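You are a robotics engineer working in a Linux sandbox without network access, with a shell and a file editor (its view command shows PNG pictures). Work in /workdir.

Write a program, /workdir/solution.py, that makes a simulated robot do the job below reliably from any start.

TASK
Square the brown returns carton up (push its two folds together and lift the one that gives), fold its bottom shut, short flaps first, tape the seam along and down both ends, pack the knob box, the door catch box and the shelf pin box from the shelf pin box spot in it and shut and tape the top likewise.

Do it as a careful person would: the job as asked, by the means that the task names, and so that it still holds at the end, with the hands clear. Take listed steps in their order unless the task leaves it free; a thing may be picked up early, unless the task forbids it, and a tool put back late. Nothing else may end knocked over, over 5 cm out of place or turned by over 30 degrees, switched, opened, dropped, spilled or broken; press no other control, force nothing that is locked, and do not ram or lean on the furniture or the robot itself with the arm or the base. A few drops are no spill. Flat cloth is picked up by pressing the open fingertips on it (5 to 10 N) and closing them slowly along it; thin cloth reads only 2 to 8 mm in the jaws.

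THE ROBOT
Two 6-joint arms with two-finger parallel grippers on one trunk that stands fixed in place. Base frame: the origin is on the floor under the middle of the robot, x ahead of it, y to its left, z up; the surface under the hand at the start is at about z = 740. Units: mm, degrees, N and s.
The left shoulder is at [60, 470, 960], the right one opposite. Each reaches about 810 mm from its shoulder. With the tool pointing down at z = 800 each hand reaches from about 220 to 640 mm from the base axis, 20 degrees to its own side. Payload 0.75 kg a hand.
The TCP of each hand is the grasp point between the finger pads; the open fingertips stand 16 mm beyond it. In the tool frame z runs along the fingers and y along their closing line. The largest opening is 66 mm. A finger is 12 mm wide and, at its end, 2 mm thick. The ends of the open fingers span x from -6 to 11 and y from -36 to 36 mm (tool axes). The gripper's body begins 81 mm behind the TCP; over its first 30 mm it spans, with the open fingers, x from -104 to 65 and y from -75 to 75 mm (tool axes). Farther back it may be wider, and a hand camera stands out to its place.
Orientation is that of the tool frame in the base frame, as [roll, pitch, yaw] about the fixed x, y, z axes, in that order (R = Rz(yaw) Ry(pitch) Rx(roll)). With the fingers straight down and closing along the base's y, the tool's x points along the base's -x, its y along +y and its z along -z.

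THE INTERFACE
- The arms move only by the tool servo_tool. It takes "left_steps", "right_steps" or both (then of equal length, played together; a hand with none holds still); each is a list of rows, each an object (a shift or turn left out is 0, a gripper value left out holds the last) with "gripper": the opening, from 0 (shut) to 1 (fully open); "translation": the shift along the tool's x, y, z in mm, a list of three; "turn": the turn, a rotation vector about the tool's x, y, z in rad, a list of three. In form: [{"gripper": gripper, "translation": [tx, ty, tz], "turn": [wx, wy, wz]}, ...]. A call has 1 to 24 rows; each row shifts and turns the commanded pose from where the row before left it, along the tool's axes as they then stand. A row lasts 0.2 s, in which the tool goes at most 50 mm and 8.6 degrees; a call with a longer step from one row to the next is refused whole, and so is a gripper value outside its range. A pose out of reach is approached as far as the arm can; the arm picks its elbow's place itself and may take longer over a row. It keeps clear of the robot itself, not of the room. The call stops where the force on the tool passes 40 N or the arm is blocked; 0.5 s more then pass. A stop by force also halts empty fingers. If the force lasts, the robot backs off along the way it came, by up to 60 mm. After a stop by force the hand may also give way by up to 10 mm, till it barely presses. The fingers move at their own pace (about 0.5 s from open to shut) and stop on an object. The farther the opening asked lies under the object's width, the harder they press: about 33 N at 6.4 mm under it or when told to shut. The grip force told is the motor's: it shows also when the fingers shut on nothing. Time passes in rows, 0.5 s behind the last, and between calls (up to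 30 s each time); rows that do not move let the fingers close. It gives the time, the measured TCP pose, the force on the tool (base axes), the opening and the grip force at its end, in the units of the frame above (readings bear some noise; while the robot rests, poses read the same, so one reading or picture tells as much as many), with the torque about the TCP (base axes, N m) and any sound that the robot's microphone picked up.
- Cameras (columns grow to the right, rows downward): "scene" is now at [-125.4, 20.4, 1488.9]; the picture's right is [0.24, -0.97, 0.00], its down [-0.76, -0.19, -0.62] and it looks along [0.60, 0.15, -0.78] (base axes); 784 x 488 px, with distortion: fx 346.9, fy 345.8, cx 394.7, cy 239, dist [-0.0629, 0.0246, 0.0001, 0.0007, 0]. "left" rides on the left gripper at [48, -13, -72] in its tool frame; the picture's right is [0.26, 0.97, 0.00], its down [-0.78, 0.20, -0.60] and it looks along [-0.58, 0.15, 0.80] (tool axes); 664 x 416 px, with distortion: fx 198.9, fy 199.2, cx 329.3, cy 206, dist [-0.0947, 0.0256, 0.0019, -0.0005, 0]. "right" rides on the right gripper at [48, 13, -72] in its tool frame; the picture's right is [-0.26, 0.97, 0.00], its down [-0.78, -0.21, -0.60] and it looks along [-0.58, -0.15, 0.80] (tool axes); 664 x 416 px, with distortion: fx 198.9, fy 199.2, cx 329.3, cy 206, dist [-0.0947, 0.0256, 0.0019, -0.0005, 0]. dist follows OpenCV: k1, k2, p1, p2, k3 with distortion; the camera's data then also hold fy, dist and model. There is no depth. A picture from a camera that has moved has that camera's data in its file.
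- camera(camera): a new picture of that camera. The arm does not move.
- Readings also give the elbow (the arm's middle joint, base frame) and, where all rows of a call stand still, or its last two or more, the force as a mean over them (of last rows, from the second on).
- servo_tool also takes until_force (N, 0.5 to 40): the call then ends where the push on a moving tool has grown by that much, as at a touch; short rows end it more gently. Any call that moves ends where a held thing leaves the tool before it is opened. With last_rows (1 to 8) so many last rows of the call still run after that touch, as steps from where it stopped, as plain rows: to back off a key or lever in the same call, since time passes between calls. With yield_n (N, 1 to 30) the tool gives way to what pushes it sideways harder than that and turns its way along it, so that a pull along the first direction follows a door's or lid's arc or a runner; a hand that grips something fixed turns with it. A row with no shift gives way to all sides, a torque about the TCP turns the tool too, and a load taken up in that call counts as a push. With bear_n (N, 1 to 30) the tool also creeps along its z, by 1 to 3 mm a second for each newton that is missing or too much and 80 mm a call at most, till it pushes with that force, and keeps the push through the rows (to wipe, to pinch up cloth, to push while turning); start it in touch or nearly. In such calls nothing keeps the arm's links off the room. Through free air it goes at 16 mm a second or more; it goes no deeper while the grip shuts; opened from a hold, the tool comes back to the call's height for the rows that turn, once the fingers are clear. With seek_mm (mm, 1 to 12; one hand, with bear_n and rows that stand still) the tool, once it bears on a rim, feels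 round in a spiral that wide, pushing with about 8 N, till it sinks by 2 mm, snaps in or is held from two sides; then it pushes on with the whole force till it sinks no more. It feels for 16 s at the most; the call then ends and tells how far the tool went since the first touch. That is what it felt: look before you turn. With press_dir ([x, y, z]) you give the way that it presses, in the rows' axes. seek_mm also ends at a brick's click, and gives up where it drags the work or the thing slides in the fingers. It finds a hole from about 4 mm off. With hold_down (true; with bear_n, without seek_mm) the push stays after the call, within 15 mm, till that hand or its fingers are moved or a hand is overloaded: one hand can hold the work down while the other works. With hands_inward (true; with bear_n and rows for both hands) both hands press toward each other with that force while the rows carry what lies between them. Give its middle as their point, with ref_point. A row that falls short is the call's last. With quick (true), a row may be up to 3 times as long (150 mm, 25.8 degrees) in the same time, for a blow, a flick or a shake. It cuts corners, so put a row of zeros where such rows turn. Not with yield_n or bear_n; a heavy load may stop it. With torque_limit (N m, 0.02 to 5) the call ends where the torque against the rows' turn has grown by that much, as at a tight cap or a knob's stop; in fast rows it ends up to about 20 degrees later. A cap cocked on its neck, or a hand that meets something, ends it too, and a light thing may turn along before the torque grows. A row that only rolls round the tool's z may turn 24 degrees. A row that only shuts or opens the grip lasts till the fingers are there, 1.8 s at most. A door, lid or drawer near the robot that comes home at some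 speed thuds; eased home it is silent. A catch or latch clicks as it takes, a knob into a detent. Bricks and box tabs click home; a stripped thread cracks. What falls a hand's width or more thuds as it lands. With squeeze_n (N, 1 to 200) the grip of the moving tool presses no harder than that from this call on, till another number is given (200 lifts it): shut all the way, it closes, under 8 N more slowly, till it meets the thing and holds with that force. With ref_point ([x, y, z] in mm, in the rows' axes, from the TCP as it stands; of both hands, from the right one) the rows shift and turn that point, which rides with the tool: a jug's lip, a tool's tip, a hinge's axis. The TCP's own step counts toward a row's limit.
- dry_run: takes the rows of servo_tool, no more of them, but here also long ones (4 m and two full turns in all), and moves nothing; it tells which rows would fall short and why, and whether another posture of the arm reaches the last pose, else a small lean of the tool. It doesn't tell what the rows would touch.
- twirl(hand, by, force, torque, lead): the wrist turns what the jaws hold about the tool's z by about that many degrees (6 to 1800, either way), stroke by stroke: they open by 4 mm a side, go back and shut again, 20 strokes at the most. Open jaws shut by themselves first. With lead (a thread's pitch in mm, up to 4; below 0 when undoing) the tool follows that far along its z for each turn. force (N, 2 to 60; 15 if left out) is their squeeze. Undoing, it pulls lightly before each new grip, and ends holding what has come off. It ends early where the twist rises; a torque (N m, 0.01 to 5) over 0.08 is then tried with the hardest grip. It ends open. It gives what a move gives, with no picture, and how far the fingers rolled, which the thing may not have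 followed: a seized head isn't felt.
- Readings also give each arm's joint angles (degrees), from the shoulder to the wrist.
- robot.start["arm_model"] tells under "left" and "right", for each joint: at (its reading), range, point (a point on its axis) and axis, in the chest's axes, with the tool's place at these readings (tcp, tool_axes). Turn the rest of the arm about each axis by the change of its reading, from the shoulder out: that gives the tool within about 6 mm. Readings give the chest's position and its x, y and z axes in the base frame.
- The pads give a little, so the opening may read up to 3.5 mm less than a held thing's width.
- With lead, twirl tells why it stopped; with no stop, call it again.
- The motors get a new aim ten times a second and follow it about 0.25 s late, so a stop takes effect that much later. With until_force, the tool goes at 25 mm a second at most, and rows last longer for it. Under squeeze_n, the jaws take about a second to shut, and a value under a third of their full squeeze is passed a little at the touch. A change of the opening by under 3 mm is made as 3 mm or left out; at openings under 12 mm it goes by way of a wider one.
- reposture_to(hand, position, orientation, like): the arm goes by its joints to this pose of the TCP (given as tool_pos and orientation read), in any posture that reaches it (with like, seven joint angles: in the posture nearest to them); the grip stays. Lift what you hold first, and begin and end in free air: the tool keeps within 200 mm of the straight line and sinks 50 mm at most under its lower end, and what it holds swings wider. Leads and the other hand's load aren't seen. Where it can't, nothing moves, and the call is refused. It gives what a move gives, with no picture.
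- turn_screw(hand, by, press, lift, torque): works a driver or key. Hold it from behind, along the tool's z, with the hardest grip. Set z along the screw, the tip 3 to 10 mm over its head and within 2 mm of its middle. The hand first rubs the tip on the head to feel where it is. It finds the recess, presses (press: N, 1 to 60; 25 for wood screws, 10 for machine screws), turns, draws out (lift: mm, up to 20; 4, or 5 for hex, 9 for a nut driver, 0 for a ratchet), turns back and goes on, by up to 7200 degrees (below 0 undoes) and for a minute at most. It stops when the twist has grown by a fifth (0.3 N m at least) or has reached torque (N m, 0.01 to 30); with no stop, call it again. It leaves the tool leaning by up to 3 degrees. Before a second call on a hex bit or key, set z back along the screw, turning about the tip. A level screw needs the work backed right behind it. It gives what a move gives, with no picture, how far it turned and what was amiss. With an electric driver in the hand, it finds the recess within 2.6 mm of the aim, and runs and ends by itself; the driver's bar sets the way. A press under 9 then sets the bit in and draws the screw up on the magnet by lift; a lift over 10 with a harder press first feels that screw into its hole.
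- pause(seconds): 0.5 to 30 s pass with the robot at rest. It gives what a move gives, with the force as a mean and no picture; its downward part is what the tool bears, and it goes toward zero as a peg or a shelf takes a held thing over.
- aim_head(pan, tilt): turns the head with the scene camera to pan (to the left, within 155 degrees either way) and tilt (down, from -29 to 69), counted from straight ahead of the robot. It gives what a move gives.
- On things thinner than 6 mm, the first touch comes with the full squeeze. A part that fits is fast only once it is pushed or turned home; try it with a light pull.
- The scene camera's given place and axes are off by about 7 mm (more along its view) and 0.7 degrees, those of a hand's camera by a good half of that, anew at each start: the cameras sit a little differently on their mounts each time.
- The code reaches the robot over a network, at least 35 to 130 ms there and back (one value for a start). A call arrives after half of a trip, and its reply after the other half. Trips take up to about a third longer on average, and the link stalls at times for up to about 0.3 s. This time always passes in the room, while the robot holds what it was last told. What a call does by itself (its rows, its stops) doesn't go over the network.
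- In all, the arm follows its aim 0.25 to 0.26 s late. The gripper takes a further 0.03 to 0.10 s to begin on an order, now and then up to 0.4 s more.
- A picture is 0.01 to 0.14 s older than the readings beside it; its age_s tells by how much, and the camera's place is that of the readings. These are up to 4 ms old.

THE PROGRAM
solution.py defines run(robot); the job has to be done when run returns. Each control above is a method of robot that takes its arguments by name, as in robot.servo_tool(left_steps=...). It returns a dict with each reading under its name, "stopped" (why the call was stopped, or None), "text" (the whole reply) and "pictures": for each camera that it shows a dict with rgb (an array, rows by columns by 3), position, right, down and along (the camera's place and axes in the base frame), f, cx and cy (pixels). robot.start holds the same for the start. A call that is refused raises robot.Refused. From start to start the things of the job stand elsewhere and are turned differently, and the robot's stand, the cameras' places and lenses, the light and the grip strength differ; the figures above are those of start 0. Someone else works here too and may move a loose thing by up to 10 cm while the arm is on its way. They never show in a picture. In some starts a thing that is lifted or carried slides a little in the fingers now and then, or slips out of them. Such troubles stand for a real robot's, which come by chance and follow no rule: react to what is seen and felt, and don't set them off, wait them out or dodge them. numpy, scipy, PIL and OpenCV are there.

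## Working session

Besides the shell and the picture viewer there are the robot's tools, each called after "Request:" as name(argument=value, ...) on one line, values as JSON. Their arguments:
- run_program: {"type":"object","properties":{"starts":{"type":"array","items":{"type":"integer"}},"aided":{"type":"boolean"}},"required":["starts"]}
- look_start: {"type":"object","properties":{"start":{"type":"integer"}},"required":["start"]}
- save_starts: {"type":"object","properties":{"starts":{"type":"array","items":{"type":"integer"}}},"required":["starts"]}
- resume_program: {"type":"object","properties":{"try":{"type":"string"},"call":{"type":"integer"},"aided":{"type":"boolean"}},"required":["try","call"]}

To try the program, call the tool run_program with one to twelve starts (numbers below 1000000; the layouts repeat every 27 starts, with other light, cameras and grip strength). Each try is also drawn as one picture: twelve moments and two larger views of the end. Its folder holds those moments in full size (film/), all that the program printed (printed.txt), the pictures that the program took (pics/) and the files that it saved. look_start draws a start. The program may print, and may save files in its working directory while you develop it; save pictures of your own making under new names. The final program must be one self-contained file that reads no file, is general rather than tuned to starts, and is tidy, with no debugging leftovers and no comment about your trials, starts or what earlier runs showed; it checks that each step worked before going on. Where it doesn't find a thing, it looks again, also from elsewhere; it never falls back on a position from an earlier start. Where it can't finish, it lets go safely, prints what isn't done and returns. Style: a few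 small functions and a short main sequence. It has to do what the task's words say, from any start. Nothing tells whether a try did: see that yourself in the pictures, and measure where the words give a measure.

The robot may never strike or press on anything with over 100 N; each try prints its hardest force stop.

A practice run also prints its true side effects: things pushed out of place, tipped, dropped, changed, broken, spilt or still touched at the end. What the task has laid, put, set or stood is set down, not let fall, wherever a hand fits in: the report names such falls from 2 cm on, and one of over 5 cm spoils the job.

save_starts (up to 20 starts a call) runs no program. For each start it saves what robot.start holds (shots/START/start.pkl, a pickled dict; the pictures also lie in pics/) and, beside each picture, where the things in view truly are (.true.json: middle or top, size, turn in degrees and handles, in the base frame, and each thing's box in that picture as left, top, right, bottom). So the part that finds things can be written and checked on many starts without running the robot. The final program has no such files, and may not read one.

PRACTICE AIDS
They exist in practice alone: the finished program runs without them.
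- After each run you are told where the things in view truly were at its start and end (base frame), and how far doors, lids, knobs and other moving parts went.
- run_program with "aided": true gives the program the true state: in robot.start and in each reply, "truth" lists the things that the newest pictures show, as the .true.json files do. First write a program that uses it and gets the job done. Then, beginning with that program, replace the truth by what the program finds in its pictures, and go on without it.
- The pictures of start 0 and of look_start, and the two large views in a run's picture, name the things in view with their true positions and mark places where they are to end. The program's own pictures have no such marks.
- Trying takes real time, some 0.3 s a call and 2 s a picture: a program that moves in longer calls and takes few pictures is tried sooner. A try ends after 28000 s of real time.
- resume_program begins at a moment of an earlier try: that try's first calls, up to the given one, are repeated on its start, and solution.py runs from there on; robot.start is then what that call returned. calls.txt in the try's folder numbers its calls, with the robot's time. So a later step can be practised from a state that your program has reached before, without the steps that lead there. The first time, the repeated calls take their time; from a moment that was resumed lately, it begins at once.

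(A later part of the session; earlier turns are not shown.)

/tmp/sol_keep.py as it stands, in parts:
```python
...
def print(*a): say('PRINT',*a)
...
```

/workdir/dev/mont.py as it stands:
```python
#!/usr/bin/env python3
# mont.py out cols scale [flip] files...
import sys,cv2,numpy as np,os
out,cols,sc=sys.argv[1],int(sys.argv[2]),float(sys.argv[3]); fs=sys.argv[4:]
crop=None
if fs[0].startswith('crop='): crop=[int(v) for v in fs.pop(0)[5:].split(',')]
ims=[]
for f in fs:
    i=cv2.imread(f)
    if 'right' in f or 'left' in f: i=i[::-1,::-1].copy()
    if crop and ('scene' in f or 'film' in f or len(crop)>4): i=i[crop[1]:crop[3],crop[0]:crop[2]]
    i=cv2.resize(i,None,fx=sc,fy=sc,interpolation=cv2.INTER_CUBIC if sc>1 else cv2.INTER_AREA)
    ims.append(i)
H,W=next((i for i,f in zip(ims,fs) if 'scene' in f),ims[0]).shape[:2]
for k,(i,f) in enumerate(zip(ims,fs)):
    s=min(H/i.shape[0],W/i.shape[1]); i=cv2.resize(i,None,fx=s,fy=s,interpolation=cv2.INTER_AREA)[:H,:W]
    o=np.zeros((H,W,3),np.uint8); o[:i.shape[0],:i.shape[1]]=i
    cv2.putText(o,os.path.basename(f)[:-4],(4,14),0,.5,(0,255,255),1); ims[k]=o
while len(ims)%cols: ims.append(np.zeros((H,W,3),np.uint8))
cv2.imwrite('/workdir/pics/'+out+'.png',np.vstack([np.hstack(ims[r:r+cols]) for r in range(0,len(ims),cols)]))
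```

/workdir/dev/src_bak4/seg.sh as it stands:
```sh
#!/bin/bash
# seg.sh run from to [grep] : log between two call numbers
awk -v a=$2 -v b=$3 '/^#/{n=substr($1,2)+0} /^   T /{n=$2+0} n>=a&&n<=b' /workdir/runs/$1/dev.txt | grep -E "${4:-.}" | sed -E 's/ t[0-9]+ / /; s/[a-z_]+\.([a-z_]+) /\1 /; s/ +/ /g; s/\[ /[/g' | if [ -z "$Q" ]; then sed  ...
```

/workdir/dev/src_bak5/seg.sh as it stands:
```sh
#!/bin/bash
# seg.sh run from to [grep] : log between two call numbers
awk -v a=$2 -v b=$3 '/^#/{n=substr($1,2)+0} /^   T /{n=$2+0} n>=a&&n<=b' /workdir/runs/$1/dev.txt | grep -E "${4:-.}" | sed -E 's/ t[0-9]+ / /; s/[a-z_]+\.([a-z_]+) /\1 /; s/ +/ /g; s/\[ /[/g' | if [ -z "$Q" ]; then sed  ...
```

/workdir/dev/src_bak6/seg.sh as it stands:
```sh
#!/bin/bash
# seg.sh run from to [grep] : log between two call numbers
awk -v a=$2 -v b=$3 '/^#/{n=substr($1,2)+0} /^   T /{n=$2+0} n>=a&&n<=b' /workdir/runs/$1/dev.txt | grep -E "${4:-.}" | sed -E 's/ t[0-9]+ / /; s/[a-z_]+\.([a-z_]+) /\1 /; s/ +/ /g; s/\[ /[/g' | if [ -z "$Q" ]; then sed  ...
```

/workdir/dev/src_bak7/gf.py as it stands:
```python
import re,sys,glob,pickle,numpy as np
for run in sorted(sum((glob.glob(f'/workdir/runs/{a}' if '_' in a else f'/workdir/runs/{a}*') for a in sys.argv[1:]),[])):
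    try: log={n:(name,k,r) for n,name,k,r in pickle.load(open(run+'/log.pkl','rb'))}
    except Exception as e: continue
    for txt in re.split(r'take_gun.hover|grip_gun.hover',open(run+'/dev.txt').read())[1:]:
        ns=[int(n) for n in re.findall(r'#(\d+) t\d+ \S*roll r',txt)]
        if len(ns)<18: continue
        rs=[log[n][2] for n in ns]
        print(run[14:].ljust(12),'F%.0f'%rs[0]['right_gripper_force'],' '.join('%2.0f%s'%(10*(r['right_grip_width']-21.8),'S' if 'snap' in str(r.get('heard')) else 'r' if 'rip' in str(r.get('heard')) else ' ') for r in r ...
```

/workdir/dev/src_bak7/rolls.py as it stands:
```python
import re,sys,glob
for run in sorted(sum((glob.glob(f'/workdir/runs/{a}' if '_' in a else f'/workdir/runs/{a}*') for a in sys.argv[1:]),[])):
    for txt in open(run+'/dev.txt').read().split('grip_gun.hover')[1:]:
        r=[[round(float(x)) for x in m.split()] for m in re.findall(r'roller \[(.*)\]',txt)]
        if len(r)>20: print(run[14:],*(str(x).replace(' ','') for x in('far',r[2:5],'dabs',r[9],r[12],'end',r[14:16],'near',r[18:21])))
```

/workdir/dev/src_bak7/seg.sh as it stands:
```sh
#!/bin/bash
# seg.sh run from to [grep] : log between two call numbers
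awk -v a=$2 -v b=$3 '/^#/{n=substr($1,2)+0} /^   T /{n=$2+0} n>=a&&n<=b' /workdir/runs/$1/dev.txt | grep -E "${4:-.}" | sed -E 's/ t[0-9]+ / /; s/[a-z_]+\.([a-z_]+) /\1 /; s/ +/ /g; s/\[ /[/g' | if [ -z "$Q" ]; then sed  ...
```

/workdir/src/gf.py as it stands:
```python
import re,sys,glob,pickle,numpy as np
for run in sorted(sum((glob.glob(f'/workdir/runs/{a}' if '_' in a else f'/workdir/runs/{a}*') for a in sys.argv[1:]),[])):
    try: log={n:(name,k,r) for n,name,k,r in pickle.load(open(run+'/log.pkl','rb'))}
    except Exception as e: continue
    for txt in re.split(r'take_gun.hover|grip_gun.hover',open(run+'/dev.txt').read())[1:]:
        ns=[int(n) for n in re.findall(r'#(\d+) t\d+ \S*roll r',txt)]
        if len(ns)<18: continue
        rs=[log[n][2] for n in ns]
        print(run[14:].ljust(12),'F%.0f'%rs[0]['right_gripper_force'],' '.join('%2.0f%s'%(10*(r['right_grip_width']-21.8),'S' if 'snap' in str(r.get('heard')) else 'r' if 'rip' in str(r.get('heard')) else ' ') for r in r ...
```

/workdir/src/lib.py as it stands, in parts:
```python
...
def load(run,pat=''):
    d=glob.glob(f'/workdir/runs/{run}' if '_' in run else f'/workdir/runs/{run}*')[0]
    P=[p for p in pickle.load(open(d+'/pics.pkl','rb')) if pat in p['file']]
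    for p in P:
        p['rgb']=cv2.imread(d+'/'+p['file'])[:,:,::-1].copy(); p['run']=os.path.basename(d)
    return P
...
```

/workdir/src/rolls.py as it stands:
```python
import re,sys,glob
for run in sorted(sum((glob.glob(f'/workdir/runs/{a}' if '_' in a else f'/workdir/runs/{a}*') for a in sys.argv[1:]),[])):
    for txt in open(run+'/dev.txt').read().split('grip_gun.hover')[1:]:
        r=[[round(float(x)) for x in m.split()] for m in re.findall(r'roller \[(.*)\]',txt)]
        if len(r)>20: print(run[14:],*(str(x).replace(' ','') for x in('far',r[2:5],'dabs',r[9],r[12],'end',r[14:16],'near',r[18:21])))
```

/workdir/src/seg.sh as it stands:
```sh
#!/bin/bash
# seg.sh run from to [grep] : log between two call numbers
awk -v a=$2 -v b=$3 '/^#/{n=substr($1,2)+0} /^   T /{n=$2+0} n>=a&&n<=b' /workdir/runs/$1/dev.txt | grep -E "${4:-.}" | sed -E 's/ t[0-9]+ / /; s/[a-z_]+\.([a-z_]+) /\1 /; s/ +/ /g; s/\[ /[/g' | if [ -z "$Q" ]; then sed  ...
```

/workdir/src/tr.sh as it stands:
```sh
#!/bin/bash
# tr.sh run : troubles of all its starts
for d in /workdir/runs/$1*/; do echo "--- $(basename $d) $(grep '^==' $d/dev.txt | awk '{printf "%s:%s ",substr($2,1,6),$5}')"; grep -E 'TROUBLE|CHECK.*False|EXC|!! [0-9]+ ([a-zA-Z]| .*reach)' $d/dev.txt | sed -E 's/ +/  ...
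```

Request:
run_program(starts=[4,22,23,40,41], aided=true)

```text
start 4: the program ran to its end; ended at 412 s after 142 calls; force stops 0; side effects: none; picture: runs/070_start4/film.png
truly, at the start (base frame, mm): knob box middle [319.0, 132.0, 759.0], turned 3.0 degrees; brown returns carton inside top [415.0, -55.0, 828.0], turned -90.0 degrees; door catch box middle [468.0, 162.0, 755.0], turned -86.0 degrees; shelf pin box middle [570.0, 170.0, 757.0], turned -81.0 degrees; brown returns carton front bottom flap middle [366.0, -55.0, 742.0], turned to 0.0 degrees (shut 90.0, open 0.0); brown returns carton left bottom flap middle [370.0, -20.0, 749.0], turned to 0.0 degrees (shut 90.0, open 0.0); brown returns carton back bottom flap middle [366.0, -225.0, 752.0], turned to 0.0 degrees (shut 90.0, open 0.0); brown returns carton left wall middle [460.0, -20.0, 749.0], turned to 2.0 degrees (shut 90.0, open 0.0); brown returns carton right bottom flap middle [370.0, -260.0, 745.0], turned to -0.0 degrees (shut 90.0, open 0.0); brown returns carton back wall middle [460.0, -225.0, 752.0], turned to 178.0 degrees (shut 90.0, open 0.0); brown returns carton left top flap middle [550.0, -20.0, 749.0], turned to 0.0 degrees (shut 90.0, open 0.0); brown returns carton front top flap middle [554.0, -55.0, 742.0], turned to 0.0 degrees (shut 90.0, open 0.0); brown returns carton back top flap middle [554.0, -225.0, 752.0], turned to 0.0 degrees (shut 90.0, open 0.0)
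truly, at the end (base frame, mm): knob box middle [319.0, 132.0, 759.0], turned 3.0 degrees; brown returns carton inside top [415.0, -55.0, 828.0], turned -90.0 degrees; door catch box middle [468.0, 162.0, 755.0], turned -86.0 degrees; shelf pin box middle [570.0, 170.0, 757.0], turned -81.0 degrees; red tape gun middle [468.0, -500.0, 769.0], turned 13.0 degrees
truly, parts that move: brown returns carton front bottom flap turns from 90 (shut) to 0 (open) degrees: 0 at the start, 0 to 0 on the way, 0 at the end; brown returns carton left bottom flap turns from 90 (shut) to 0 (open) degrees: 0 at the start, 0 to 0 on the way, 0 at the end; brown returns carton back bottom flap turns from 90 (shut) to 0 (open) degrees: 0 at the start, 0 to 0 on the way, 0 at the end; brown returns carton left wall turns from 90 (shut) to 0 (open) degrees: 2 at the start, 2 to 2 on the way, 2 at the end; brown returns carton right bottom flap turns from 90 (shut) to 0 (open) degrees: -0 at the start, -0 to -0 on the way, -0 at the end; brown returns carton back wall turns from 90 (shut) to 0 (open) degrees: 178 at the start, 178 to 178 on the way, 178 at the end; brown returns carton left top flap turns from 90 (shut) to 0 (open) degrees: 0 at the start, 0 to 0 on the way, 0 at the end; brown returns carton front top flap turns from 90 (shut) to 0 (open) degrees: 0 at the start, 0 to 0 on the way, 0 at the end

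start 22: the program ran to its end; ended at 544 s after 182 calls; force stops 0; side effects: none; picture: runs/070_start22/film.png
truly, at the start (base frame, mm): brown returns carton middle [408.0, -61.0, 742.0], turned -82.0 degrees; knob box middle [342.0, 185.0, 759.0], turned 163.0 degrees; brown returns carton inside top [364.0, -67.0, 828.0], turned -82.0 degrees; door catch box middle [494.0, 222.0, 755.0], turned -90.0 degrees; shelf pin box middle [575.0, 188.0, 757.0], turned -92.0 degrees; brown returns carton left bottom flap middle [314.0, -39.0, 749.0], turned to 0.0 degrees (shut 90.0, open 0.0); brown returns carton front bottom flap middle [315.0, -74.0, 742.0], turned to 0.0 degrees (shut 90.0, open 0.0); brown returns carton left wall middle [403.0, -26.0, 749.0], turned to 2.0 degrees (shut 90.0, open 0.0); brown returns carton back bottom flap middle [340.0, -243.0, 752.0], turned to 0.0 degrees (shut 90.0, open 0.0); brown returns carton left top flap middle [492.0, -13.0, 749.0], turned to 0.0 degrees (shut 90.0, open 0.0); brown returns carton back wall middle [432.0, -229.0, 752.0], turned to 178.0 degrees (shut 90.0, open 0.0); brown returns carton front top flap middle [501.0, -47.0, 742.0], turned to 0.0 degrees (shut 90.0, open 0.0); brown returns carton back top flap middle [525.0, -215.0, 752.0], turned to 0.0 degrees (shut 90.0, open 0.0)
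truly, at the end (base frame, mm): knob box middle [342.0, 185.0, 759.0], turned 163.0 degrees; brown returns carton inside top [363.0, -65.0, 828.0], turned -82.0 degrees; door catch box middle [494.0, 222.0, 755.0], turned -90.0 degrees; shelf pin box middle [575.0, 188.0, 757.0], turned -92.0 degrees; red tape gun middle [449.0, -378.0, 827.0], turned -170.0 degrees
truly, parts that move: brown returns carton left bottom flap turns from 90 (shut) to 0 (open) degrees: 0 at the start, 0 to 0 on the way, 0 at the end; brown returns carton front bottom flap turns from 90 (shut) to 0 (open) degrees: 0 at the start, 0 to 0 on the way, 0 at the end; brown returns carton left wall turns from 90 (shut) to 0 (open) degrees: 2 at the start, 2 to 2 on the way, 2 at the end; brown returns carton back bottom flap turns from 90 (shut) to 0 (open) degrees: 0 at the start, 0 to 0 on the way, 0 at the end; brown returns carton left top flap turns from 90 (shut) to 0 (open) degrees: 0 at the start, 0 to 0 on the way, 0 at the end; brown returns carton back wall turns from 90 (shut) to 0 (open) degrees: 178 at the start, 178 to 178 on the way, 178 at the end; brown returns carton front top flap turns from 90 (shut) to 0 (open) degrees: 0 at the start, 0 to 0 on the way, -0 at the end; brown returns carton back top flap turns from 90 (shut) to 0 (open) degrees: 0 at the start, 0 to 0 on the way, 0 at the end

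start 23: the program ran to its end; ended at 328 s after 112 calls; force stops 0; side effects: none; picture: runs/070_start23/film.png
truly, at the start (base frame, mm): knob box middle [311.0, 202.0, 759.0], turned 131.0 degrees; brown returns carton inside top [409.0, -57.0, 828.0], turned -94.0 degrees; door catch box middle [414.0, 234.0, 755.0], turned -72.0 degrees; shelf pin box middle [537.0, 138.0, 757.0], turned -96.0 degrees; brown returns carton front bottom flap middle [360.0, -53.0, 742.0], turned to 0.0 degrees (shut 90.0, open 0.0); brown returns carton back bottom flap middle [349.0, -223.0, 752.0], turned to 0.0 degrees (shut 90.0, open 0.0); brown returns carton left bottom flap middle [366.0, -19.0, 749.0], turned to 0.0 degrees (shut 90.0, open 0.0); brown returns carton back wall middle [442.0, -229.0, 752.0], turned to 178.0 degrees (shut 90.0, open 0.0); brown returns carton left wall middle [456.0, -25.0, 749.0], turned to 2.0 degrees (shut 90.0, open 0.0); brown returns carton front top flap middle [547.0, -66.0, 742.0], turned to 0.0 degrees (shut 90.0, open 0.0); brown returns carton left top flap middle [546.0, -31.0, 749.0], turned to 0.0 degrees (shut 90.0, open 0.0); brown returns carton back top flap middle [536.0, -236.0, 752.0], turned to 0.0 degrees (shut 90.0, open 0.0)
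truly, at the end (base frame, mm): knob box middle [311.0, 202.0, 759.0], turned 131.0 degrees; brown returns carton inside top [407.0, -56.0, 833.0], turned -96.0 degrees; door catch box middle [414.0, 234.0, 755.0], turned -72.0 degrees; shelf pin box middle [537.0, 138.0, 757.0], turned -96.0 degrees; red tape gun middle [480.0, -473.0, 772.0], turned 124.0 degrees
truly, parts that move: brown returns carton front bottom flap turns from 90 (shut) to 0 (open) degrees: 0 at the start, 0 to 0.3 on the way, 0.1 at the end; brown returns carton back bottom flap turns from 90 (shut) to 0 (open) degrees: 0 at the start, 0 to 0.2 on the way, 0.2 at the end; brown returns carton left bottom flap turns from 90 (shut) to 0 (open) degrees: 0 at the start, 0 to 0.2 on the way, 0.2 at the end; brown returns carton back wall turns from 90 (shut) to 0 (open) degrees: 178 at the start, 178 to 178 on the way, 178 at the end; brown returns carton left wall turns from 90 (shut) to 0 (open) degrees: 2 at the start, 2 to 2 on the way, 2 at the end; brown returns carton front top flap turns from 90 (shut) to 0 (open) degrees: 0 at the start, -0.1 to 0.7 on the way, 0.7 at the end; brown returns carton left top flap turns from 90 (shut) to 0 (open) degrees: 0 at the start, -0.3 to 0.3 on the way, -0.3 at the end; brown returns carton back top flap turns from 90 (shut) to 0 (open) degrees: 0 at the start, -0.5 to 0 on the way, -0 at the end

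start 40: the program ran to its end; ended at 1297 s after 483 calls; force stops 0; side effects: none; picture: runs/070_start40/film.png
truly, at the start (base frame, mm): brown returns carton middle [457.0, -66.0, 742.0], turned -79.0 degrees; knob box middle [349.0, 160.0, 759.0], turned 163.0 degrees; brown returns carton inside top [413.0, -74.0, 828.0], turned -79.0 degrees; door catch box middle [478.0, 165.0, 755.0], turned 88.0 degrees; shelf pin box middle [585.0, 170.0, 757.0], turned -103.0 degrees; brown returns carton front bottom flap middle [365.0, -84.0, 742.0], turned to 0.0 degrees (shut 90.0, open 0.0); brown returns carton left bottom flap middle [362.0, -49.0, 749.0], turned to 0.0 degrees (shut 90.0, open 0.0); brown returns carton back bottom flap middle [397.0, -251.0, 752.0], turned to 0.0 degrees (shut 90.0, open 0.0); brown returns carton left wall middle [450.0, -32.0, 749.0], turned to 2.0 degrees (shut 90.0, open 0.0); brown returns carton back wall middle [489.0, -233.0, 752.0], turned to 178.0 degrees (shut 90.0, open 0.0); brown returns carton left top flap middle [538.0, -14.0, 749.0], turned to 0.0 degrees (shut 90.0, open 0.0); brown returns carton front top flap middle [549.0, -48.0, 742.0], turned to 0.0 degrees (shut 90.0, open 0.0); brown returns carton back top flap middle [581.0, -215.0, 752.0], turned to 0.0 degrees (shut 90.0, open 0.0); red tape gun middle [492.0, -448.0, 769.0], turned 27.0 degrees
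truly, at the end (base frame, mm): brown returns carton middle [470.0, -25.0, 792.0], turned -50.0 degrees; knob box middle [435.0, -61.0, 766.0], turned 127.0 degrees; brown returns carton inside top [404.0, -81.0, 748.0], turned -50.0 degrees; door catch box middle [376.0, -105.0, 762.0], turned 130.0 degrees; shelf pin box middle [424.0, -67.0, 802.0], turned 39.0 degrees; red tape gun middle [493.0, -442.0, 769.0], turned 31.0 degrees
truly, parts that move: brown returns carton front bottom flap turns from 90 (shut) to 0 (open) degrees: 0 at the start, -0.6 to 90.3 on the way, 90 at the end; brown returns carton left bottom flap turns from 90 (shut) to 0 (open) degrees: 0 at the start, 0 to 150 on the way, 89.7 at the end; brown returns carton back bottom flap turns from 90 (shut) to 0 (open) degrees: 0 at the start, 0 to 90.3 on the way, 90 at the end; brown returns carton left wall turns from 90 (shut) to 0 (open) degrees: 2 at the start, 2 to 135 on the way, 88.2 at the end; brown returns carton back wall turns from 90 (shut) to 0 (open) degrees: 178 at the start, 45 to 178 on the way, 91.8 at the end; brown returns carton left top flap turns from 90 (shut) to 0 (open) degrees: 0 at the start, 0 to 150 on the way, 91.5 at the end; brown returns carton front top flap turns from 90 (shut) to 0 (open) degrees: 0 at the start, -57.2 to 90.4 on the way, 90.3 at the end; brown returns carton back top flap turns from 90 (shut) to 0 (open) degrees: 0 at the start, -61.3 to 90.3 on the way, 90.2 at the end

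start 41: the program ran to its end; ended at 1671 s after 653 calls; force stops 0; side effects: none; picture: runs/070_start41/film.png
truly, at the start (base frame, mm): brown returns carton middle [410.0, -105.0, 742.0], turned -90.0 degrees; knob box middle [293.0, 165.0, 759.0], turned -70.0 degrees; brown returns carton inside top [365.0, -105.0, 828.0], turned -90.0 degrees; door catch box middle [382.0, 142.0, 755.0], turned 76.0 degrees; shelf pin box middle [520.0, 120.0, 757.0], turned -81.0 degrees; brown returns carton left bottom flap middle [320.0, -70.0, 749.0], turned to 0.0 degrees (shut 90.0, open 0.0); brown returns carton front bottom flap middle [316.0, -105.0, 742.0], turned to 0.0 degrees (shut 90.0, open 0.0); brown returns carton left wall middle [410.0, -70.0, 749.0], turned to 2.0 degrees (shut 90.0, open 0.0); brown returns carton back bottom flap middle [316.0, -275.0, 752.0], turned to 0.0 degrees (shut 90.0, open 0.0); brown returns carton back wall middle [410.0, -275.0, 752.0], turned to 178.0 degrees (shut 90.0, open 0.0); brown returns carton left top flap middle [500.0, -70.0, 749.0], turned to 0.0 degrees (shut 90.0, open 0.0); brown returns carton front top flap middle [504.0, -105.0, 742.0], turned to 0.0 degrees (shut 90.0, open 0.0); brown returns carton back top flap middle [504.0, -275.0, 752.0], turned to 0.0 degrees (shut 90.0, open 0.0)
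truly, at the end (base frame, mm): brown returns carton middle [474.0, -21.0, 792.0], turned -49.0 degrees; knob box middle [432.0, -55.0, 766.0], turned -49.0 degrees; brown returns carton inside top [409.0, -78.0, 748.0], turned -49.0 degrees; door catch box middle [379.0, -106.0, 762.0], turned 131.0 degrees; shelf pin box middle [424.0, -61.0, 802.0], turned 39.0 degrees; red tape gun middle [433.0, -547.0, 769.0], turned 13.0 degrees
truly, parts that move: brown returns carton left bottom flap turns from 90 (shut) to 0 (open) degrees: 0 at the start, 0 to 150 on the way, 89.7 at the end; brown returns carton front bottom flap turns from 90 (shut) to 0 (open) degrees: 0 at the start, 0 to 90.4 on the way, 90 at the end; brown returns carton left wall turns from 90 (shut) to 0 (open) degrees: 2 at the start, 2 to 135 on the way, 92.1 at the end; brown returns carton back bottom flap turns from 90 (shut) to 0 (open) degrees: 0 at the start, 0 to 90.3 on the way, 90 at the end; brown returns carton back wall turns from 90 (shut) to 0 (open) degrees: 178 at the start, 45 to 178 on the way, 87.9 at the end; brown returns carton left top flap turns from 90 (shut) to 0 (open) degrees: 0 at the start, 0 to 150 on the way, 91.1 at the end; brown returns carton front top flap turns from 90 (shut) to 0 (open) degrees: 0 at the start, -56.1 to 90.3 on the way, 90.3 at the end; brown returns carton back top flap turns from 90 (shut) to 0 (open) degrees: 0 at the start, -63.1 to 90.3 on the way, 90.2 at the end
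```

```bash
cd /workdir/src; W=200 ./tr.sh 070; for s in 4 22 23; do echo "=== $s"; sed -n '/^== spoil/,$p' ../runs/070_start$s/dev.txt | grep -E "^==|   T |fetch_gun.tip_gun" | sed -E 's/ +/ /g; s/ e\[.*//; s/ at call.*//' | cut -c1-60 | tr '\n' ';'; echo; done; python3 rolls.py 070; python3 gf.py 070; for d in ../runs/070_start4?; do echo $d $(sed -n '/^== flip/,/^== splay/p' $d/dev.txt | grep "fit find_carton" | awk '{print $3,$4,$5,$6}' | tr '\n' '|'); done; cd ..;  python3 dev/mont.py m 2 2.5 crop=380,130,640,310 $(ls runs/070_start22/p*scene.png | tail -1) $(ls runs/070_start23/p*scene.png | tail -1)
```

```text
--- 070_start22 survey:0 spoil:31 tidy:51 spoil2:110 tidy2:131 
TROUBLE 63 stopped in row 6 (right hand): the held thing left the tool; the commanded pose is now the measured one ['tidy_gun', 'fetch_gun', 'lay_gun_right', 'go', 'play', 'play', 'call', 'call']
CHECK tidy False
TROUBLE 80 stopped in row 6 (right hand): the held thing left the tool; the commanded pose is now the measured one ['tidy_gun', 'fetch_gun', 'lay_gun_right', 'go', 'play', 'play', 'call', 'call']
CHECK tidy False
TROUBLE 123 the right hand cannot reach [ 431. -473. 821.] ['spoil', 'nudge', 'go', 'leg', 'nearest_posture']
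TROUBLE 134 the tape gun has been moved ['tidy_gun', 'fetch_gun', 'tip_gun_flat', 'come_down', '<lambda>', 'confirm_gun', 'confirm']
CHECK tidy2 False
TROUBLE 146 the tape gun has been moved ['tidy_gun', 'fetch_gun', 'tip_gun_flat', 'come_down', '<lambda>', 'confirm_gun', 'confirm']
CHECK tidy2 False
TROUBLE 158 the tape gun has been moved ['tidy_gun', 'fetch_gun', 'tip_gun_flat', 'come_down', '<lambda>', 'confirm_gun', 'confirm']
CHECK tidy2 False
TROUBLE 170 the tape gun has been moved ['tidy_gun', 'fetch_gun', 'drag', 'come_down', '<lambda>', 'confirm_gun', 'confirm']
CHECK tidy2 False
EXC Abort('put the tape gun back') [('run', 1495), ('DO', 1514), ('attempt', 1403), ('st', 1507)]
tints 
--- 070_start23 survey:0 spoil:31 tidy:51 
TROUBLE 66 the tape gun has been moved ['tidy_gun', 'fetch_gun', 'tip_gun_flat', 'come_down', '<lambda>', 'confirm_gun', 'confirm']
CHECK tidy False
TROUBLE 78 the tape gun has been moved ['tidy_gun', 'fetch_gun', 'tip_gun_flat', 'come_down', '<lambda>', 'confirm_gun', 'confirm']
CHECK tidy False
TROUBLE 90 the tape gun has been moved ['tidy_gun', 'fetch_gun', 'tip_gun_flat', 'come_down', '<lambda>', 'confirm_gun', 'confirm']
CHECK tidy False
TROUBLE 102 the tape gun has been moved ['tidy_gun', 'fetch_gun', 'tip_gun_flat', 'come_down', '<lambda>', 'confirm_gun', 'confirm']
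CHECK tidy False
EXC Abort('put the tape gun back') [('run', 1495), ('DO', 1514), ('attempt', 1403), ('st', 1507)]
tints 
--- 070_start4 survey:0 spoil:31 tidy:51 spoil2:95 tidy2:116 finish: 
TROUBLE 63 stopped in row 10 (right hand): the arm was blocked; the commanded pose is now the measured one ['tidy_gun', 'fetch_gun', 'lay_gun_right', 'go', 'play', 'play', 'call', 'call']
CHECK tidy False
tints 
--- 070_start40 survey:0 clear:31 square:92 stand:132 short1:144 long1:155 tape1:176 flip:268 splay:290 pack1:300 pack2:319 pack3:338 short2:357 long2:368 tape2:390 tidy:482 finish: 
tints |31 97 |52 85 
--- 070_start41 survey:0 clear:31 square:115 stand:155 short1:167 long1:178 tape1:199 flip:382 splay:420 pack1:450 pack2:469 pack3:488 short2:526 long2:537 tape2:559 tidy:652 finish: 
TROUBLE 80 stopped in row 4 (left hand): the held thing left the tool; the commanded pose is now the measured one ['clear_table', 'pick_box', 'nudge', 'go', 'play', 'play', 'call', 'call']
CHECK clear False
CHECK tape1 False
CHECK splay False
TROUBLE 493 the shelf pin box has been moved ['pack', 'pick_box', 'confirm_box', 'confirm']
CHECK pack3 False
tints |-4 |48 100 |53 104 
=== 4
== spoil;== tidy; T 52 red[518,-529,789]98/90;#56 t138 fetch_gun.tip_gun_flat r p[477 -500 857]; T 58 red[377,-573,767]160/176; T 76 red[380,-576,767]163/174; T 87 red[392,-532,769]9/0;== spoil2; T 96 red[469,-500,769]12/0;== tidy2; T 117 red[423,-453,789]155/90;#121 t350 fetch_gun.tip_gun_flat r p[378 -479 858]; T 123 red[361,-587,767]174/176; T 134 red[405,-534,769]7/0; T 142 red[468,-500,769]13/0;== finished 142;
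=== 22
== spoil;== tidy; T 52 red[491,-487,789]111/90;#56 t143 fetch_gun.tip_gun_flat r p[433 -473 857]; T 58 red[370,-560,767]148/176; T 75 red[390,-558,767]154/176; T 91 red[411,-569,767]157/175; T 102 red[413,-523,769]10/0;== spoil2; T 111 red[487,-517,769]0/0;== tidy2; T 132 red[449,-378,827]-170/90;
=== 23
== spoil;== tidy; T 52 red[487,-513,789]122/90;#56 t141 fetch_gun.tip_gun_flat r p[438 -499 859]; T 58 red[433,-543,789]145/90;#62 t173 fetch_gun.tip_gun_flat r p[430 -491 857]; T 64 red[480,-473,772]124/8;
070_start40 far [[-141,5,-50],[-141,5,-50],[-140,4,-25]] dabs [-117,5,30] [-107,5,23] end [[-79,3,12],[94,3,11]] near [[138,6,7],[137,2,-7],[135,5,-43]]
070_start40 far [[-138,1,-54],[-138,1,-54],[-139,1,-35]] dabs [-113,2,27] [-99,-1,26] end [[-76,4,12],[103,3,12]] near [[145,7,7],[143,3,-5],[133,1,-33]]
070_start41 far [[-139,7,-50],[-139,6,-61],[-140,10,-37]] dabs [-109,8,28] [-98,8,24] end [[-74,12,12],[105,17,12]] near [[144,23,7],[146,17,-5],[140,15,-17]]
070_start41 far [[-133,1,-53],[-132,0,-55],[-131,-3,-29]] dabs [-101,0,30] [-87,-1,24] end [[-66,2,12],[108,0,12]] near [[153,5,7],[153,-2,-6],[140,-4,-22]]
070_start41 far [[-134,4,-63],[-134,4,-61],[-133,5,-38]] dabs [-103,5,27] [-88,4,28] end [[-66,6,12],[110,5,12]] near [[154,10,7],[154,3,-5],[137,5,-25]]
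070_start40  F24  0   0   0r  0  16r 16r 16  12   0   0   0r  0   0   0   0r  0r  0r  0   0   0  28r 28  28  28S 28 
070_start40  F24  0   0   4r  4  24S 24r 24   8   0   0   0r  0   0   0r  0r  0r  0   0   0   0  24r 24S 24  24S 24 
070_start41  F32  0   0   0r  7  22r 22   4   0   0   0   0r  0   0   0   0   0S  0   0   0   0   7   7  10   7   0 
070_start41  F33  0   0   0r  2  17r 17r 10   0   0   0   0r  0   0   0r  0r  0r  0   0   0   0  12r 14r 14  10S  7 
070_start41  F33  0   0   7S  7  22S 22r  7   0   0   0   0r  0   0   0r  0r  0r  0   0   0   0  12r 12S 14  12S 10 
../runs/070_start40 [406 -78 740] 129.4|[394 3 740] 93.5|
../runs/070_start41 [409 -77 740] 129.6|[368 -23 740] 112.3|[382 -7 740] 100.9|[395 6 740] 92.3|
```

View /workdir/pics/m.png

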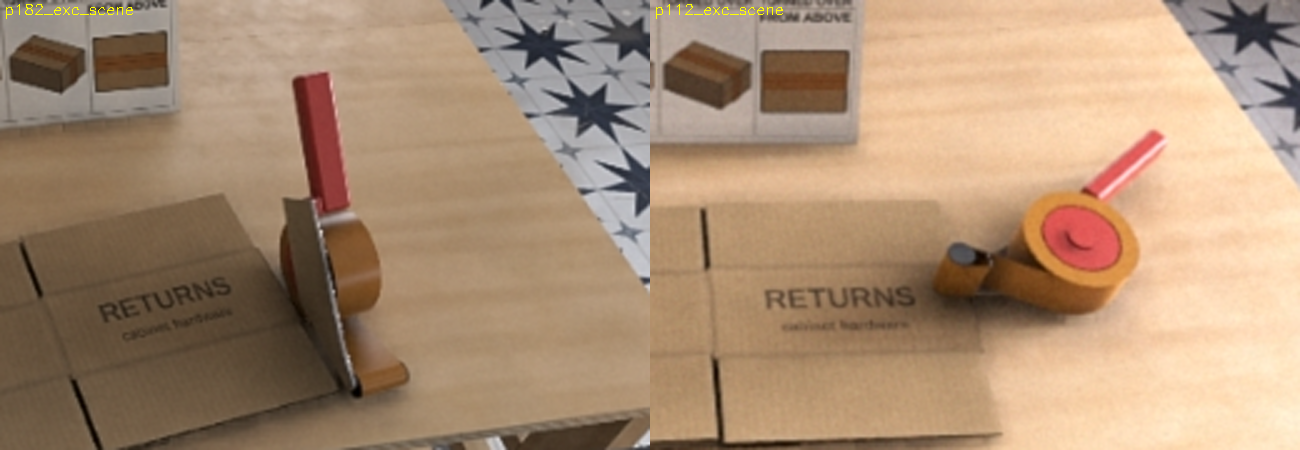

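```bash
cd /workdir/src; W=120 ./seg.sh 070_start41 199 275 "  T |roller|fit " | awk '{printf "%s ; ",$0} /roller/{print ""}' | cut -c1-400; echo; W=110 ./seg.sh 070_start41 382 400 "^#.*(drag|stay)|  T"; echo;  W=110 ./seg.sh 070_start41 420 450 "  T|fit|CHECK"; cd ..; python3 dev/mont.py m 3 1.8 crop=260,100,520,320 $(ls runs/070_start41/p*flip_scene.png | head -6)
```

```text
 T 199 car[336,-132,876]-50/90 red[420,-550,769]10/0 ;  fit fit_carton [406 -81 740] 129.7 [1 58 98 56 89] d51/20 s822 q1.38 ;  fit fit_carton [407 -81 740] 129.9 [1 59 96 56 88] d51/20 s803 q1.36 ;  fit near [416 -549 769] 10.5 [] d84/0 s477 q1.88 ;  fit near [414 -544 769] 26.1 [] d86/16 s119 q0.80 ;  fit near [452 -571 769] 80.6 [] d52/19 s205 q1.14 ;  fit near [420 -557 769] 49.4 [] d55/51 s11
 T 222 red[603,-303,916]134/88 ;  roller [-156.8 4.4 -45.2] 32 ; 
 T 224 car[337,-130,876]-50/90 red[590,-290,911]135/88 ;  roller [-139.1 7.4 -50.3] 32 ; 
 T 226 red[590,-287,910]137/88 ;  roller [-139.3 5.9 -61. ] 36 ; 
 T 228 red[592,-287,930]139/87 ;  roller [-139.5 9.9 -36.9] 34 ; 
 T 230 red[592,-287,953]139/87 ;  roller [-139.5 9.9 -13.9] 34 ; 
 T 232 red[600,-302,962]136/88 ;  roller [-153.8 9.7 5.5] 30 ; 
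 T 234 red[579,-278,1051]141/85 ;  roller [-151.5 11. 29.3] 58 ; 
 T 236 red[493,-179,1109]-79/85 ;  roller [-112.6 10.7 32.5] 100 ; 
 fit gun_in_hand [495 -184 1106] -76.6 [] d4/1 s1296 q2.31 ;  fit gun_in_hand [494 -184 1106] -67.7 [] d1/2 s1191 q2.15 ;  fit gun_in_hand [490 -184 1106] -47.7 [] d4/3 s1027 q1.83 ;  fit gun_in_hand [491 -184 1106] -48.6 [] d1/1 s1036 q1.84 ;  T 239 red[493,-171,1105]-77/85 ;  roller [-108.7 7.5 28.2] 101 ; 
 T 241 red[493,-170,1089]-79/84 ;  roller [-109.4 5.7 11.9] 101 ; 
 T 243 red[492,-170,1102]-83/83 ;  roller [-107.5 9.7 25.1] 101 ; 
 T 245 red[488,-166,1100]-87/84 ;  roller [-97.5 8.5 23.9] 99 ; 
 T 247 red[488,-165,1088]-90/83 ;  roller [-94.9 10.1 12.2] 98 ; 
 T 249 red[478,-154,1086]-103/83 lb=92 ;  roller [-74. 12.2 11.6] 96 ; 
 T 255 car[335,-126,876]-51/90 red[360,-19,1086]-106/83 bt=-0 ;  roller [105.4 16.6 12.3] 95 ; 
 T 258 red[343,0,1089]-84/83 rb=91 ;  roller [115.8 17.5 12.2] 101 ; 
 T 260 red[303,46,1095]-65/83 lb=91 ;  roller [128.6 20.8 18.5] 119 ; 
 T 262 red[257,98,1063]-60/85 ;  roller [144.1 23.3 7. ] 141 ; 
 fit gun_in_hand [260 95 1063] -59.2 [] d4/4 s1105 q2.05 ;  fit gun_in_hand [256 94 1061] -52.8 [] d5/5 s1126 q1.92 ;  fit gun_in_hand [256 94 1061] -52.4 [] d0/0 s1107 q1.89 ;  fit gun_in_hand [256 94 1061] -52.4 [] d0/0 s1133 q1.93 ;  T 265 red[228,134,1008]-55/88 ;  roller [145.5 17.2 -4.8] 165 ; 
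 T 267 car[342,-135,876]-51/90 red[245,122,1000]-57/88 th92 ;  roller [139.6 14.6 -16.7] 164 ; 
 T 269 red[259,107,979]-60/86 ;  roller [138.4 18. -59.5] 152 ; 
 T 271 red[258,101,1002]-60/85 ;  roller [166.8 19.9 -59.5] 137 ; 
 T 273 red[234,127,1026]-65/84 ;  roller [251.2 20.4 -51.2] 117 ; 
 T 275 red[247,113,1130]-60/85 ;  roller [209.7 16.4 57.6] 126 ; 

 T 386 th92 bb=90 fb=90 lb=91 rb=91 bt=-0 ft=1 lt=0 rt=-0
#387 come_down l p[301 -28 959] e[-1 0 1] a0 F[1 -2 3] g0.0 L8.5
#387 come_down r p[508 -124 960] e[-1 2 2] a1 F[2 2 4] g0.0 L8.7
#388 drag l p[300 -28 946] e[-2 -1 0] a0 F[1 -2 3] g0.0 L8.6
#388 drag r p[508 -124 946] e[-1 2 -1] a1 F[2 2 4] g0.0 L8.8
#389 stay l p[301 -28 945] e[-1 0 -2] a0 F[-2 3 8] g0.0 L8.6
#389 stay r p[509 -125 945] e[-1 1 -2] a1 F[3 2 11] g0.0 L8.8
#390 drag l p[347 114 939] e[-1 1 -8] a1 F[7 -9 0] g0.0 L7.3
#390 drag r p[451 -99 945] e[2 -4 -2] a1 F[10 6 5] g0.0 L8.4
#391 rest l p[371 471 1075] e[0 1 2] a1 F[7 0 4] g0.0 L3.2
#391 rest r p[341 -601 1076] e[-1 1 3] a1 F[7 -3 2] g0.0 L3.2
 T 392 car[288,-57,876]-68/90 red[426,-549,769]12/0
 T 394 bb=90 fb=90 rb=91 bt=-1 ft=2 lt=0 rt=-0
#395 come_down l p[280 52 960] e[-1 0 1] a0 F[1 -2 2] g0.0 L7.5
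#395 come_down r p[453 -100 958] e[0 1 -1] a1 F[1 1 4] g0.0 L8.4
#396 drag l p[280 51 946] e[-1 -1 -1] a0 F[1 -1 3] g0.0 L7.5
#396 drag r p[452 -100 947] e[0 1 0] a1 F[2 2 4] g0.0 L8.4
#397 stay l p[280 51 945] e[-1 -1 -2] a0 F[2 -2 16] g0.0 L7.5
#397 stay r p[452 -100 945] e[0 1 -2] a1 F[2 1 10] g0.0 L8.4
#398 drag l p[347 115 941] e[0 3 -6] a1 F[6 -8 1] g0.0 L7.2
#398 drag r p[451 -97 945] e[2 -2 -2] a1 F[-2 -5 8] g0.0 L8.5
#399 rest l p[371 470 1074] e[0 0 1] a0 F[7 0 4] g0.0 L3.2
#399 rest r p[341 -601 1076] e[-1 1 3] a1 F[8 -4 3] g0.0 L3.2
 T 400 car[297,-25,876]-79/90 red[426,-549,769]12/0

 T 420 car[480,10,792]-89/90 red[426,-549,769]12/0
 fit find_turned_carton [397 13 858] 91.3 [-3 1 -3 7] d43/19 s472 q1.04
 fit find_turned_carton [289 8 828] 90.2 [-7 2 7 -4] d122/20 s452 q0.99
 fit find_turned_carton [393 11 811] 90.8 [4 2 0 3] d43/19 s999 q1.48
 fit find_turned_carton [428 13 828] 91.2 [-7 0 -7 2] d48/19 s465 q1.07
CHECK flip True
 fit fit_carton [393 9 740] 91.3 [3 5 1 -1 11] d41/19 s1034 q1.53
 T 423 bb=90 fb=90 lb=90 rb=90 bt=1 ft=-0 rt=0
 fit confirm [393 8 740] 91.2 [3 5 1 -1 11] d1/0 s756 q1.27
 fit confirm [393 8 740] 91.2 [3 5 1 -1 11] d1/0 s756 q1.27
 T 430 car[476,-2,792]-93/90 red[426,-549,769]12/0
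 fit fit_carton [388 3 740] 86.8 [3 15 0 -32 2] d38/23 s1164 q1.63
CHECK splay False
 fit fit_carton [387 4 740] 86.7 [2 -27 -1 -30 2] d38/23 s1146 q1.58
 T 433 bb=90 fb=90 lb=90 rb=90 bt=-34 ft=-31 rt=0
 fit confirm [387 3 740] 86.8 [2 -27 -1 -30 2] d1/0 s731 q1.20
 fit confirm [387 3 740] 86.8 [2 -27 -1 -30 2] d1/0 s732 q1.20
 T 441 car[487,8,792]-90/90 red[426,-549,769]12/0
 fit fit_carton [400 9 740] 90.1 [3 -26 0 -40 2] d39/20 s1056 q1.43
 T 443 bb=90 fb=90 lb=90 rb=90 bt=-29 ft=-31 rt=0
 fit confirm [400 9 740] 90.1 [3 -26 0 -40 2] d1/0 s766 q1.19
 fit confirm [400 9 740] 90.1 [3 -26 0 -40 2] d1/0 s766 q1.19
 T 450 car[486,8,792]-90/90 red[426,-549,769]12/0
 fit fit_carton [396 8 740] 89.3 [3 -29 0 -40 2] d39/21 s1145 q1.59
CHECK splay True
 fit fit_carton [397 9 740] 89.3 [2 -29 -1 -34 2] d40/21 s1127 q1.58
 fit fit_box [372 353 740] 88.5 [-11 -45 0] d39/88 s198 q1.35
 fit fit_box [372 353 740] 88.5 [-20 -1 0] d0/0 s198 q1.35
 fit fit_box [372 352 740] 87.8 [-12 0 -1] d38/88 s198 q1.35
 fit fit_box [372 352 740] 88.4 [-24 0 -1] d0/1 s198 q1.35
```

View /workdir/pics/m.png

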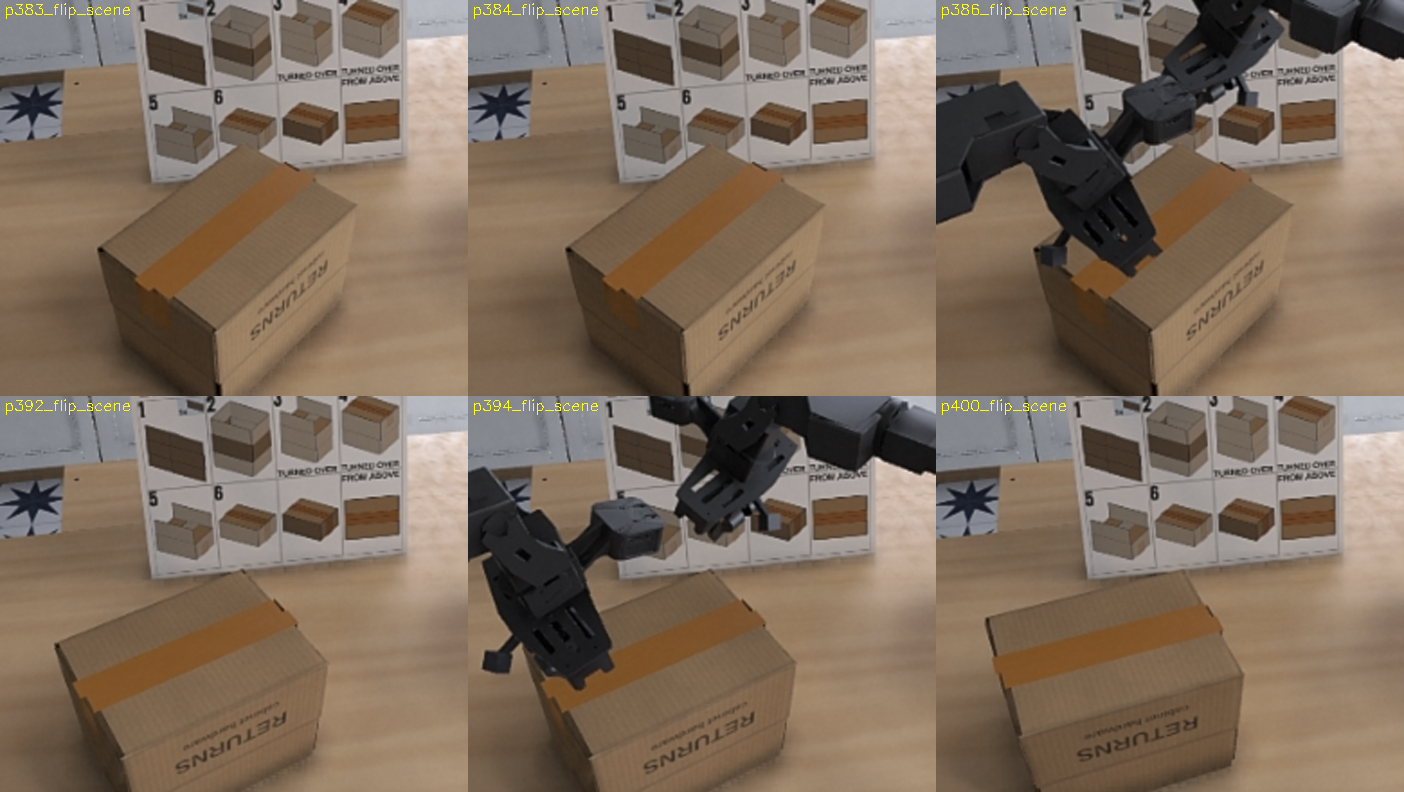

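```bash
cd /workdir/src; cat > /tmp/u.py <<'EOF'
from lib import *
for run in sorted(glob.glob('/workdir/runs/06[69]*')+glob.glob('/workdir/runs/070*')):
    A=pickle.load(open(run+'/pics.pkl','rb'))
    for st in('tape1','tape2'):
        P=[p for p in A if p['step']==st and p['camera']=='scene' and 'roll' in p['why'] and 'red tape gun' in p['truth']]
        if len(P)<20: continue
        print(run[14:],st,' '.join('%d'%p['truth']['red tape gun']['tilt'] for p in P[::2]),'| hand',' '.join('%.0f'%np.degrees(np.arcsin(p['hands']['right'][2,2])) for p in P[:24:2]))
EOF
./py /tmp/u.py | tail -18; W=130 ./seg.sh 070_start41 214 221 "fit |^#" ;  W=130 Q=1 ./seg.sh 070_start4 59 69 "^#.* r |!!"; W=130 Q=1 ./seg.sh 070_start22 59 100 "^#.*(grip_gun|stay|lay_gun).* r |!!|confirm"
```

```text
066_start40 tape1 90 90 90 90 88 87 87 87 87 90 89 89 | hand -3 -2 -2 -4 -6 -6 -5 -5 -5 -1 -2 -3
066_start40 tape2 90 89 89 88 89 89 89 89 89 90 88 88 | hand 0 -0 -1 0 1 1 1 2 1 0 -0 1
066_start41 tape1 90 88 88 88 87 87 88 89 89 90 88 89 | hand 2 1 0 1 1 1 2 2 1 1 -0 1
066_start41 tape2 90 89 89 89 89 88 88 88 88 90 89 89 | hand -0 -1 -1 -1 -1 -1 -1 -0 -1 0 -1 1
066_start42 tape1 89 89 89 89 89 88 88 89 88 89 87 87 | hand -2 -1 -1 -2 -2 -2 -2 -1 -2 -1 -3 -3
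066_start42 tape2 88 89 89 89 89 88 88 89 88 89 86 84 | hand -1 -1 -1 -2 -2 -2 -2 -1 -2 -1 -3 -4
066_start43 tape1 90 90 89 90 89 89 89 89 89 90 89 88 | hand -0 -0 -1 -0 -1 -1 -1 -1 -1 -0 -1 -1
066_start43 tape2 89 89 89 89 89 89 88 89 89 90 89 89 | hand -2 -1 -2 -2 -3 -4 -4 -3 -3 -1 -2 -3
069_start47 tape1 90 89 89 90 89 88 89 89 89 90 88 89 | hand 1 -0 -0 1 0 0 1 1 0 0 -0 1
069_start47 tape2 90 89 89 89 88 87 87 87 87 90 89 89 | hand 1 -0 -1 0 -0 0 1 1 0 1 1 3
069_start48 tape1 88 88 89 88 88 88 88 89 88 89 88 87 | hand -1 -1 -1 -1 -1 -1 -0 -0 -1 -1 -2 -2
069_start48 tape2 89 89 89 89 89 88 88 88 88 90 89 89 | hand -1 -1 -1 -1 -2 -2 -1 -1 -1 0 -1 -1
069_start55 tape1 89 89 89 89 88 87 88 88 87 89 88 88 | hand -0 -1 -1 -1 -3 -3 -2 -2 -2 -0 -1 -1
069_start55 tape2 89 89 89 89 88 87 87 87 87 89 88 88 | hand -1 -1 -1 -1 -2 -2 -1 -1 -2 -0 -1 0
070_start40 tape1 90 89 90 90 90 90 90 90 90 89 90 89 89 | hand -7 -5 -4 -4 -9 -8 -9 -8 -8 -6 -3 -6
070_start40 tape2 89 89 89 90 90 88 89 88 88 88 89 88 89 | hand -0 -1 -1 -0 -1 -1 -1 -1 -1 -1 -1 -1
070_start41 tape1 87 88 87 88 85 84 84 83 83 85 88 85 85 89 89 89 89 88 87 87 87 87 90 89 89 | hand -2 -2 -2 -1 -3 -3 -3 -3 -3 -2 -1 -2
070_start41 tape2 89 89 89 89 89 88 89 88 87 88 89 89 89 | hand -1 -1 -1 -1 -1 -1 -1 -1 -2 -1 -1 -1
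#214 take_gun r p[455 -529 826] e[-1 0 -3] a1 F[3 0 0] g21.8 L5.6
#215 take_gun r p[457 -530 898] e[1 -1 -1] a1 F[0 1 -12] g21.8 L4.8
 fit confirm [406 -76 740] 130.7 [0 90 90 90 90] d5/1 s426 q1.08
 fit confirm [406 -76 740] 130.7 [0 90 90 90 90] d5/1 s426 q1.08
#217 up_far_end r p[597 -313 1103] e[-1 1 -1] a0 F[-10 -1 -3] g21.8 L7.4
 fit gun_in_hand [596 -300 1055] 128.2 [] d3/2 s1140 q2.11
 fit gun_in_hand [595 -300 1055] 131.4 [] d1/2 s1260 q2.27
 fit gun_in_hand [595 -300 1055] 129.1 [] d1/1 s1213 q2.21
 fit gun_in_hand [596 -300 1056] 126.6 [] d1/2 s1121 q1.92
#219 roll r p[600 -311 1068] e[0 0 -2] a1 F[1 2 -1] g21.8 L7.6
#221 roll r p[618 -333 951] e[2 -3 -2] a1 F[-8 0 0] g21.8 L8.5
#59 hover r p[502 -631 870] e[2 0 0] a0 F[-10 4 0] g66.0 q[-21 29 86 2 65 1] L8.2
#61 grip_gun r p[493 -630 774] e[-1 1 0] a0 F[2 -2 3] g66.0 q[-21 38 92 2 51 3] L8.4
#62 stay r p[493 -630 772] e[-1 2 -2] a0 F[3 -1 5] g21.8 q[-21 38 92 2 51 3] L8.4
#68 stay r p[502 -595 839] e[0 0 0] a0 F[-1 1 -1] g58.1 q[-16 35 82 1 71 3] L8.5
#69 nudge r p[503 -596 880] e[1 -1 -3] a0 F[-1 1 -4] g58.1 q[-16 32 79 1 78 3] L8.5
#59 hover r p[469 -649 871] e[3 0 1] a0 F[-9 3 1] g65.9 q[-22 24 93 -1 61 13] L7.8
 fit confirm [364 -561 769] 148.2 [] d3/1 s251 q1.29
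 fit confirm [362 -564 769] 147.1 [] d1/0 s249 q1.20
#61 grip_gun r p[466 -643 773] e[-1 2 -1] a1 F[1 -1 3] g65.9 q[-22 35 97 -1 47 14] L8.1
#62 stay r p[466 -642 772] e[-1 3 -2] a0 F[1 -1 5] g21.8 q[-22 35 97 -1 47 13] L8.1
#76 hover r p[496 -637 873] e[2 -1 3] a0 F[-9 3 1] g65.9 q[-20 28 86 -1 64 10] L8.2
 fit confirm [382 -563 769] 153.2 [] d1/0 s274 q1.27
 fit confirm [382 -563 769] 153.2 [] d1/0 s273 q1.27
#78 grip_gun r p[490 -636 774] e[-2 2 0] a0 F[1 -1 3] g65.9 q[-20 37 92 -1 50 10] L8.4
#79 stay r p[490 -636 773] e[-2 1 -1] a0 F[3 -1 5] g21.7 q[-20 37 92 -1 50 10] L8.4
#92 hover r p[513 -652 867] e[0 -2 -3] a0 F[-10 4 1] g65.9 q[-21 32 80 -1 66 9] L8.6
 fit confirm [407 -580 769] 155.6 [] d6/2 s248 q1.22
 fit confirm [400 -577 769] 155.5 [] d2/2 s257 q1.30
#94 grip_gun r p[518 -650 774] e[-2 0 0] a0 F[2 -1 3] g65.9 q[-20 42 82 -1 54 7] L9.0
#95 stay r p[518 -650 772] e[-2 1 -2] a0 F[1 -1 5] g21.7 q[-20 42 82 -1 54 7] L9.0
#96 lay_gun_right r p[495 -527 1075] e[2 0 -6] a1 F[2 0 -9] g21.8 q[-6 17 64 -1 98 7] L7.4
#97 lay_gun_right r p[552 -518 1066] e[1 -1 -9] a2 F[12 -2 -2] g21.8 q[-10 2 97 22 40 -29] L6.4
#99 lay_gun_right r p[288 -565 774] e[1 -1 1] a0 F[-8 1 8] g21.8 q[-21 11 143 -1 24 -28] L4.5
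#100 stay r p[288 -565 773] e[2 -1 0] a0 F[-6 1 4] g65.9 q[-21 11 143 -1 24 -28] L4.5
```

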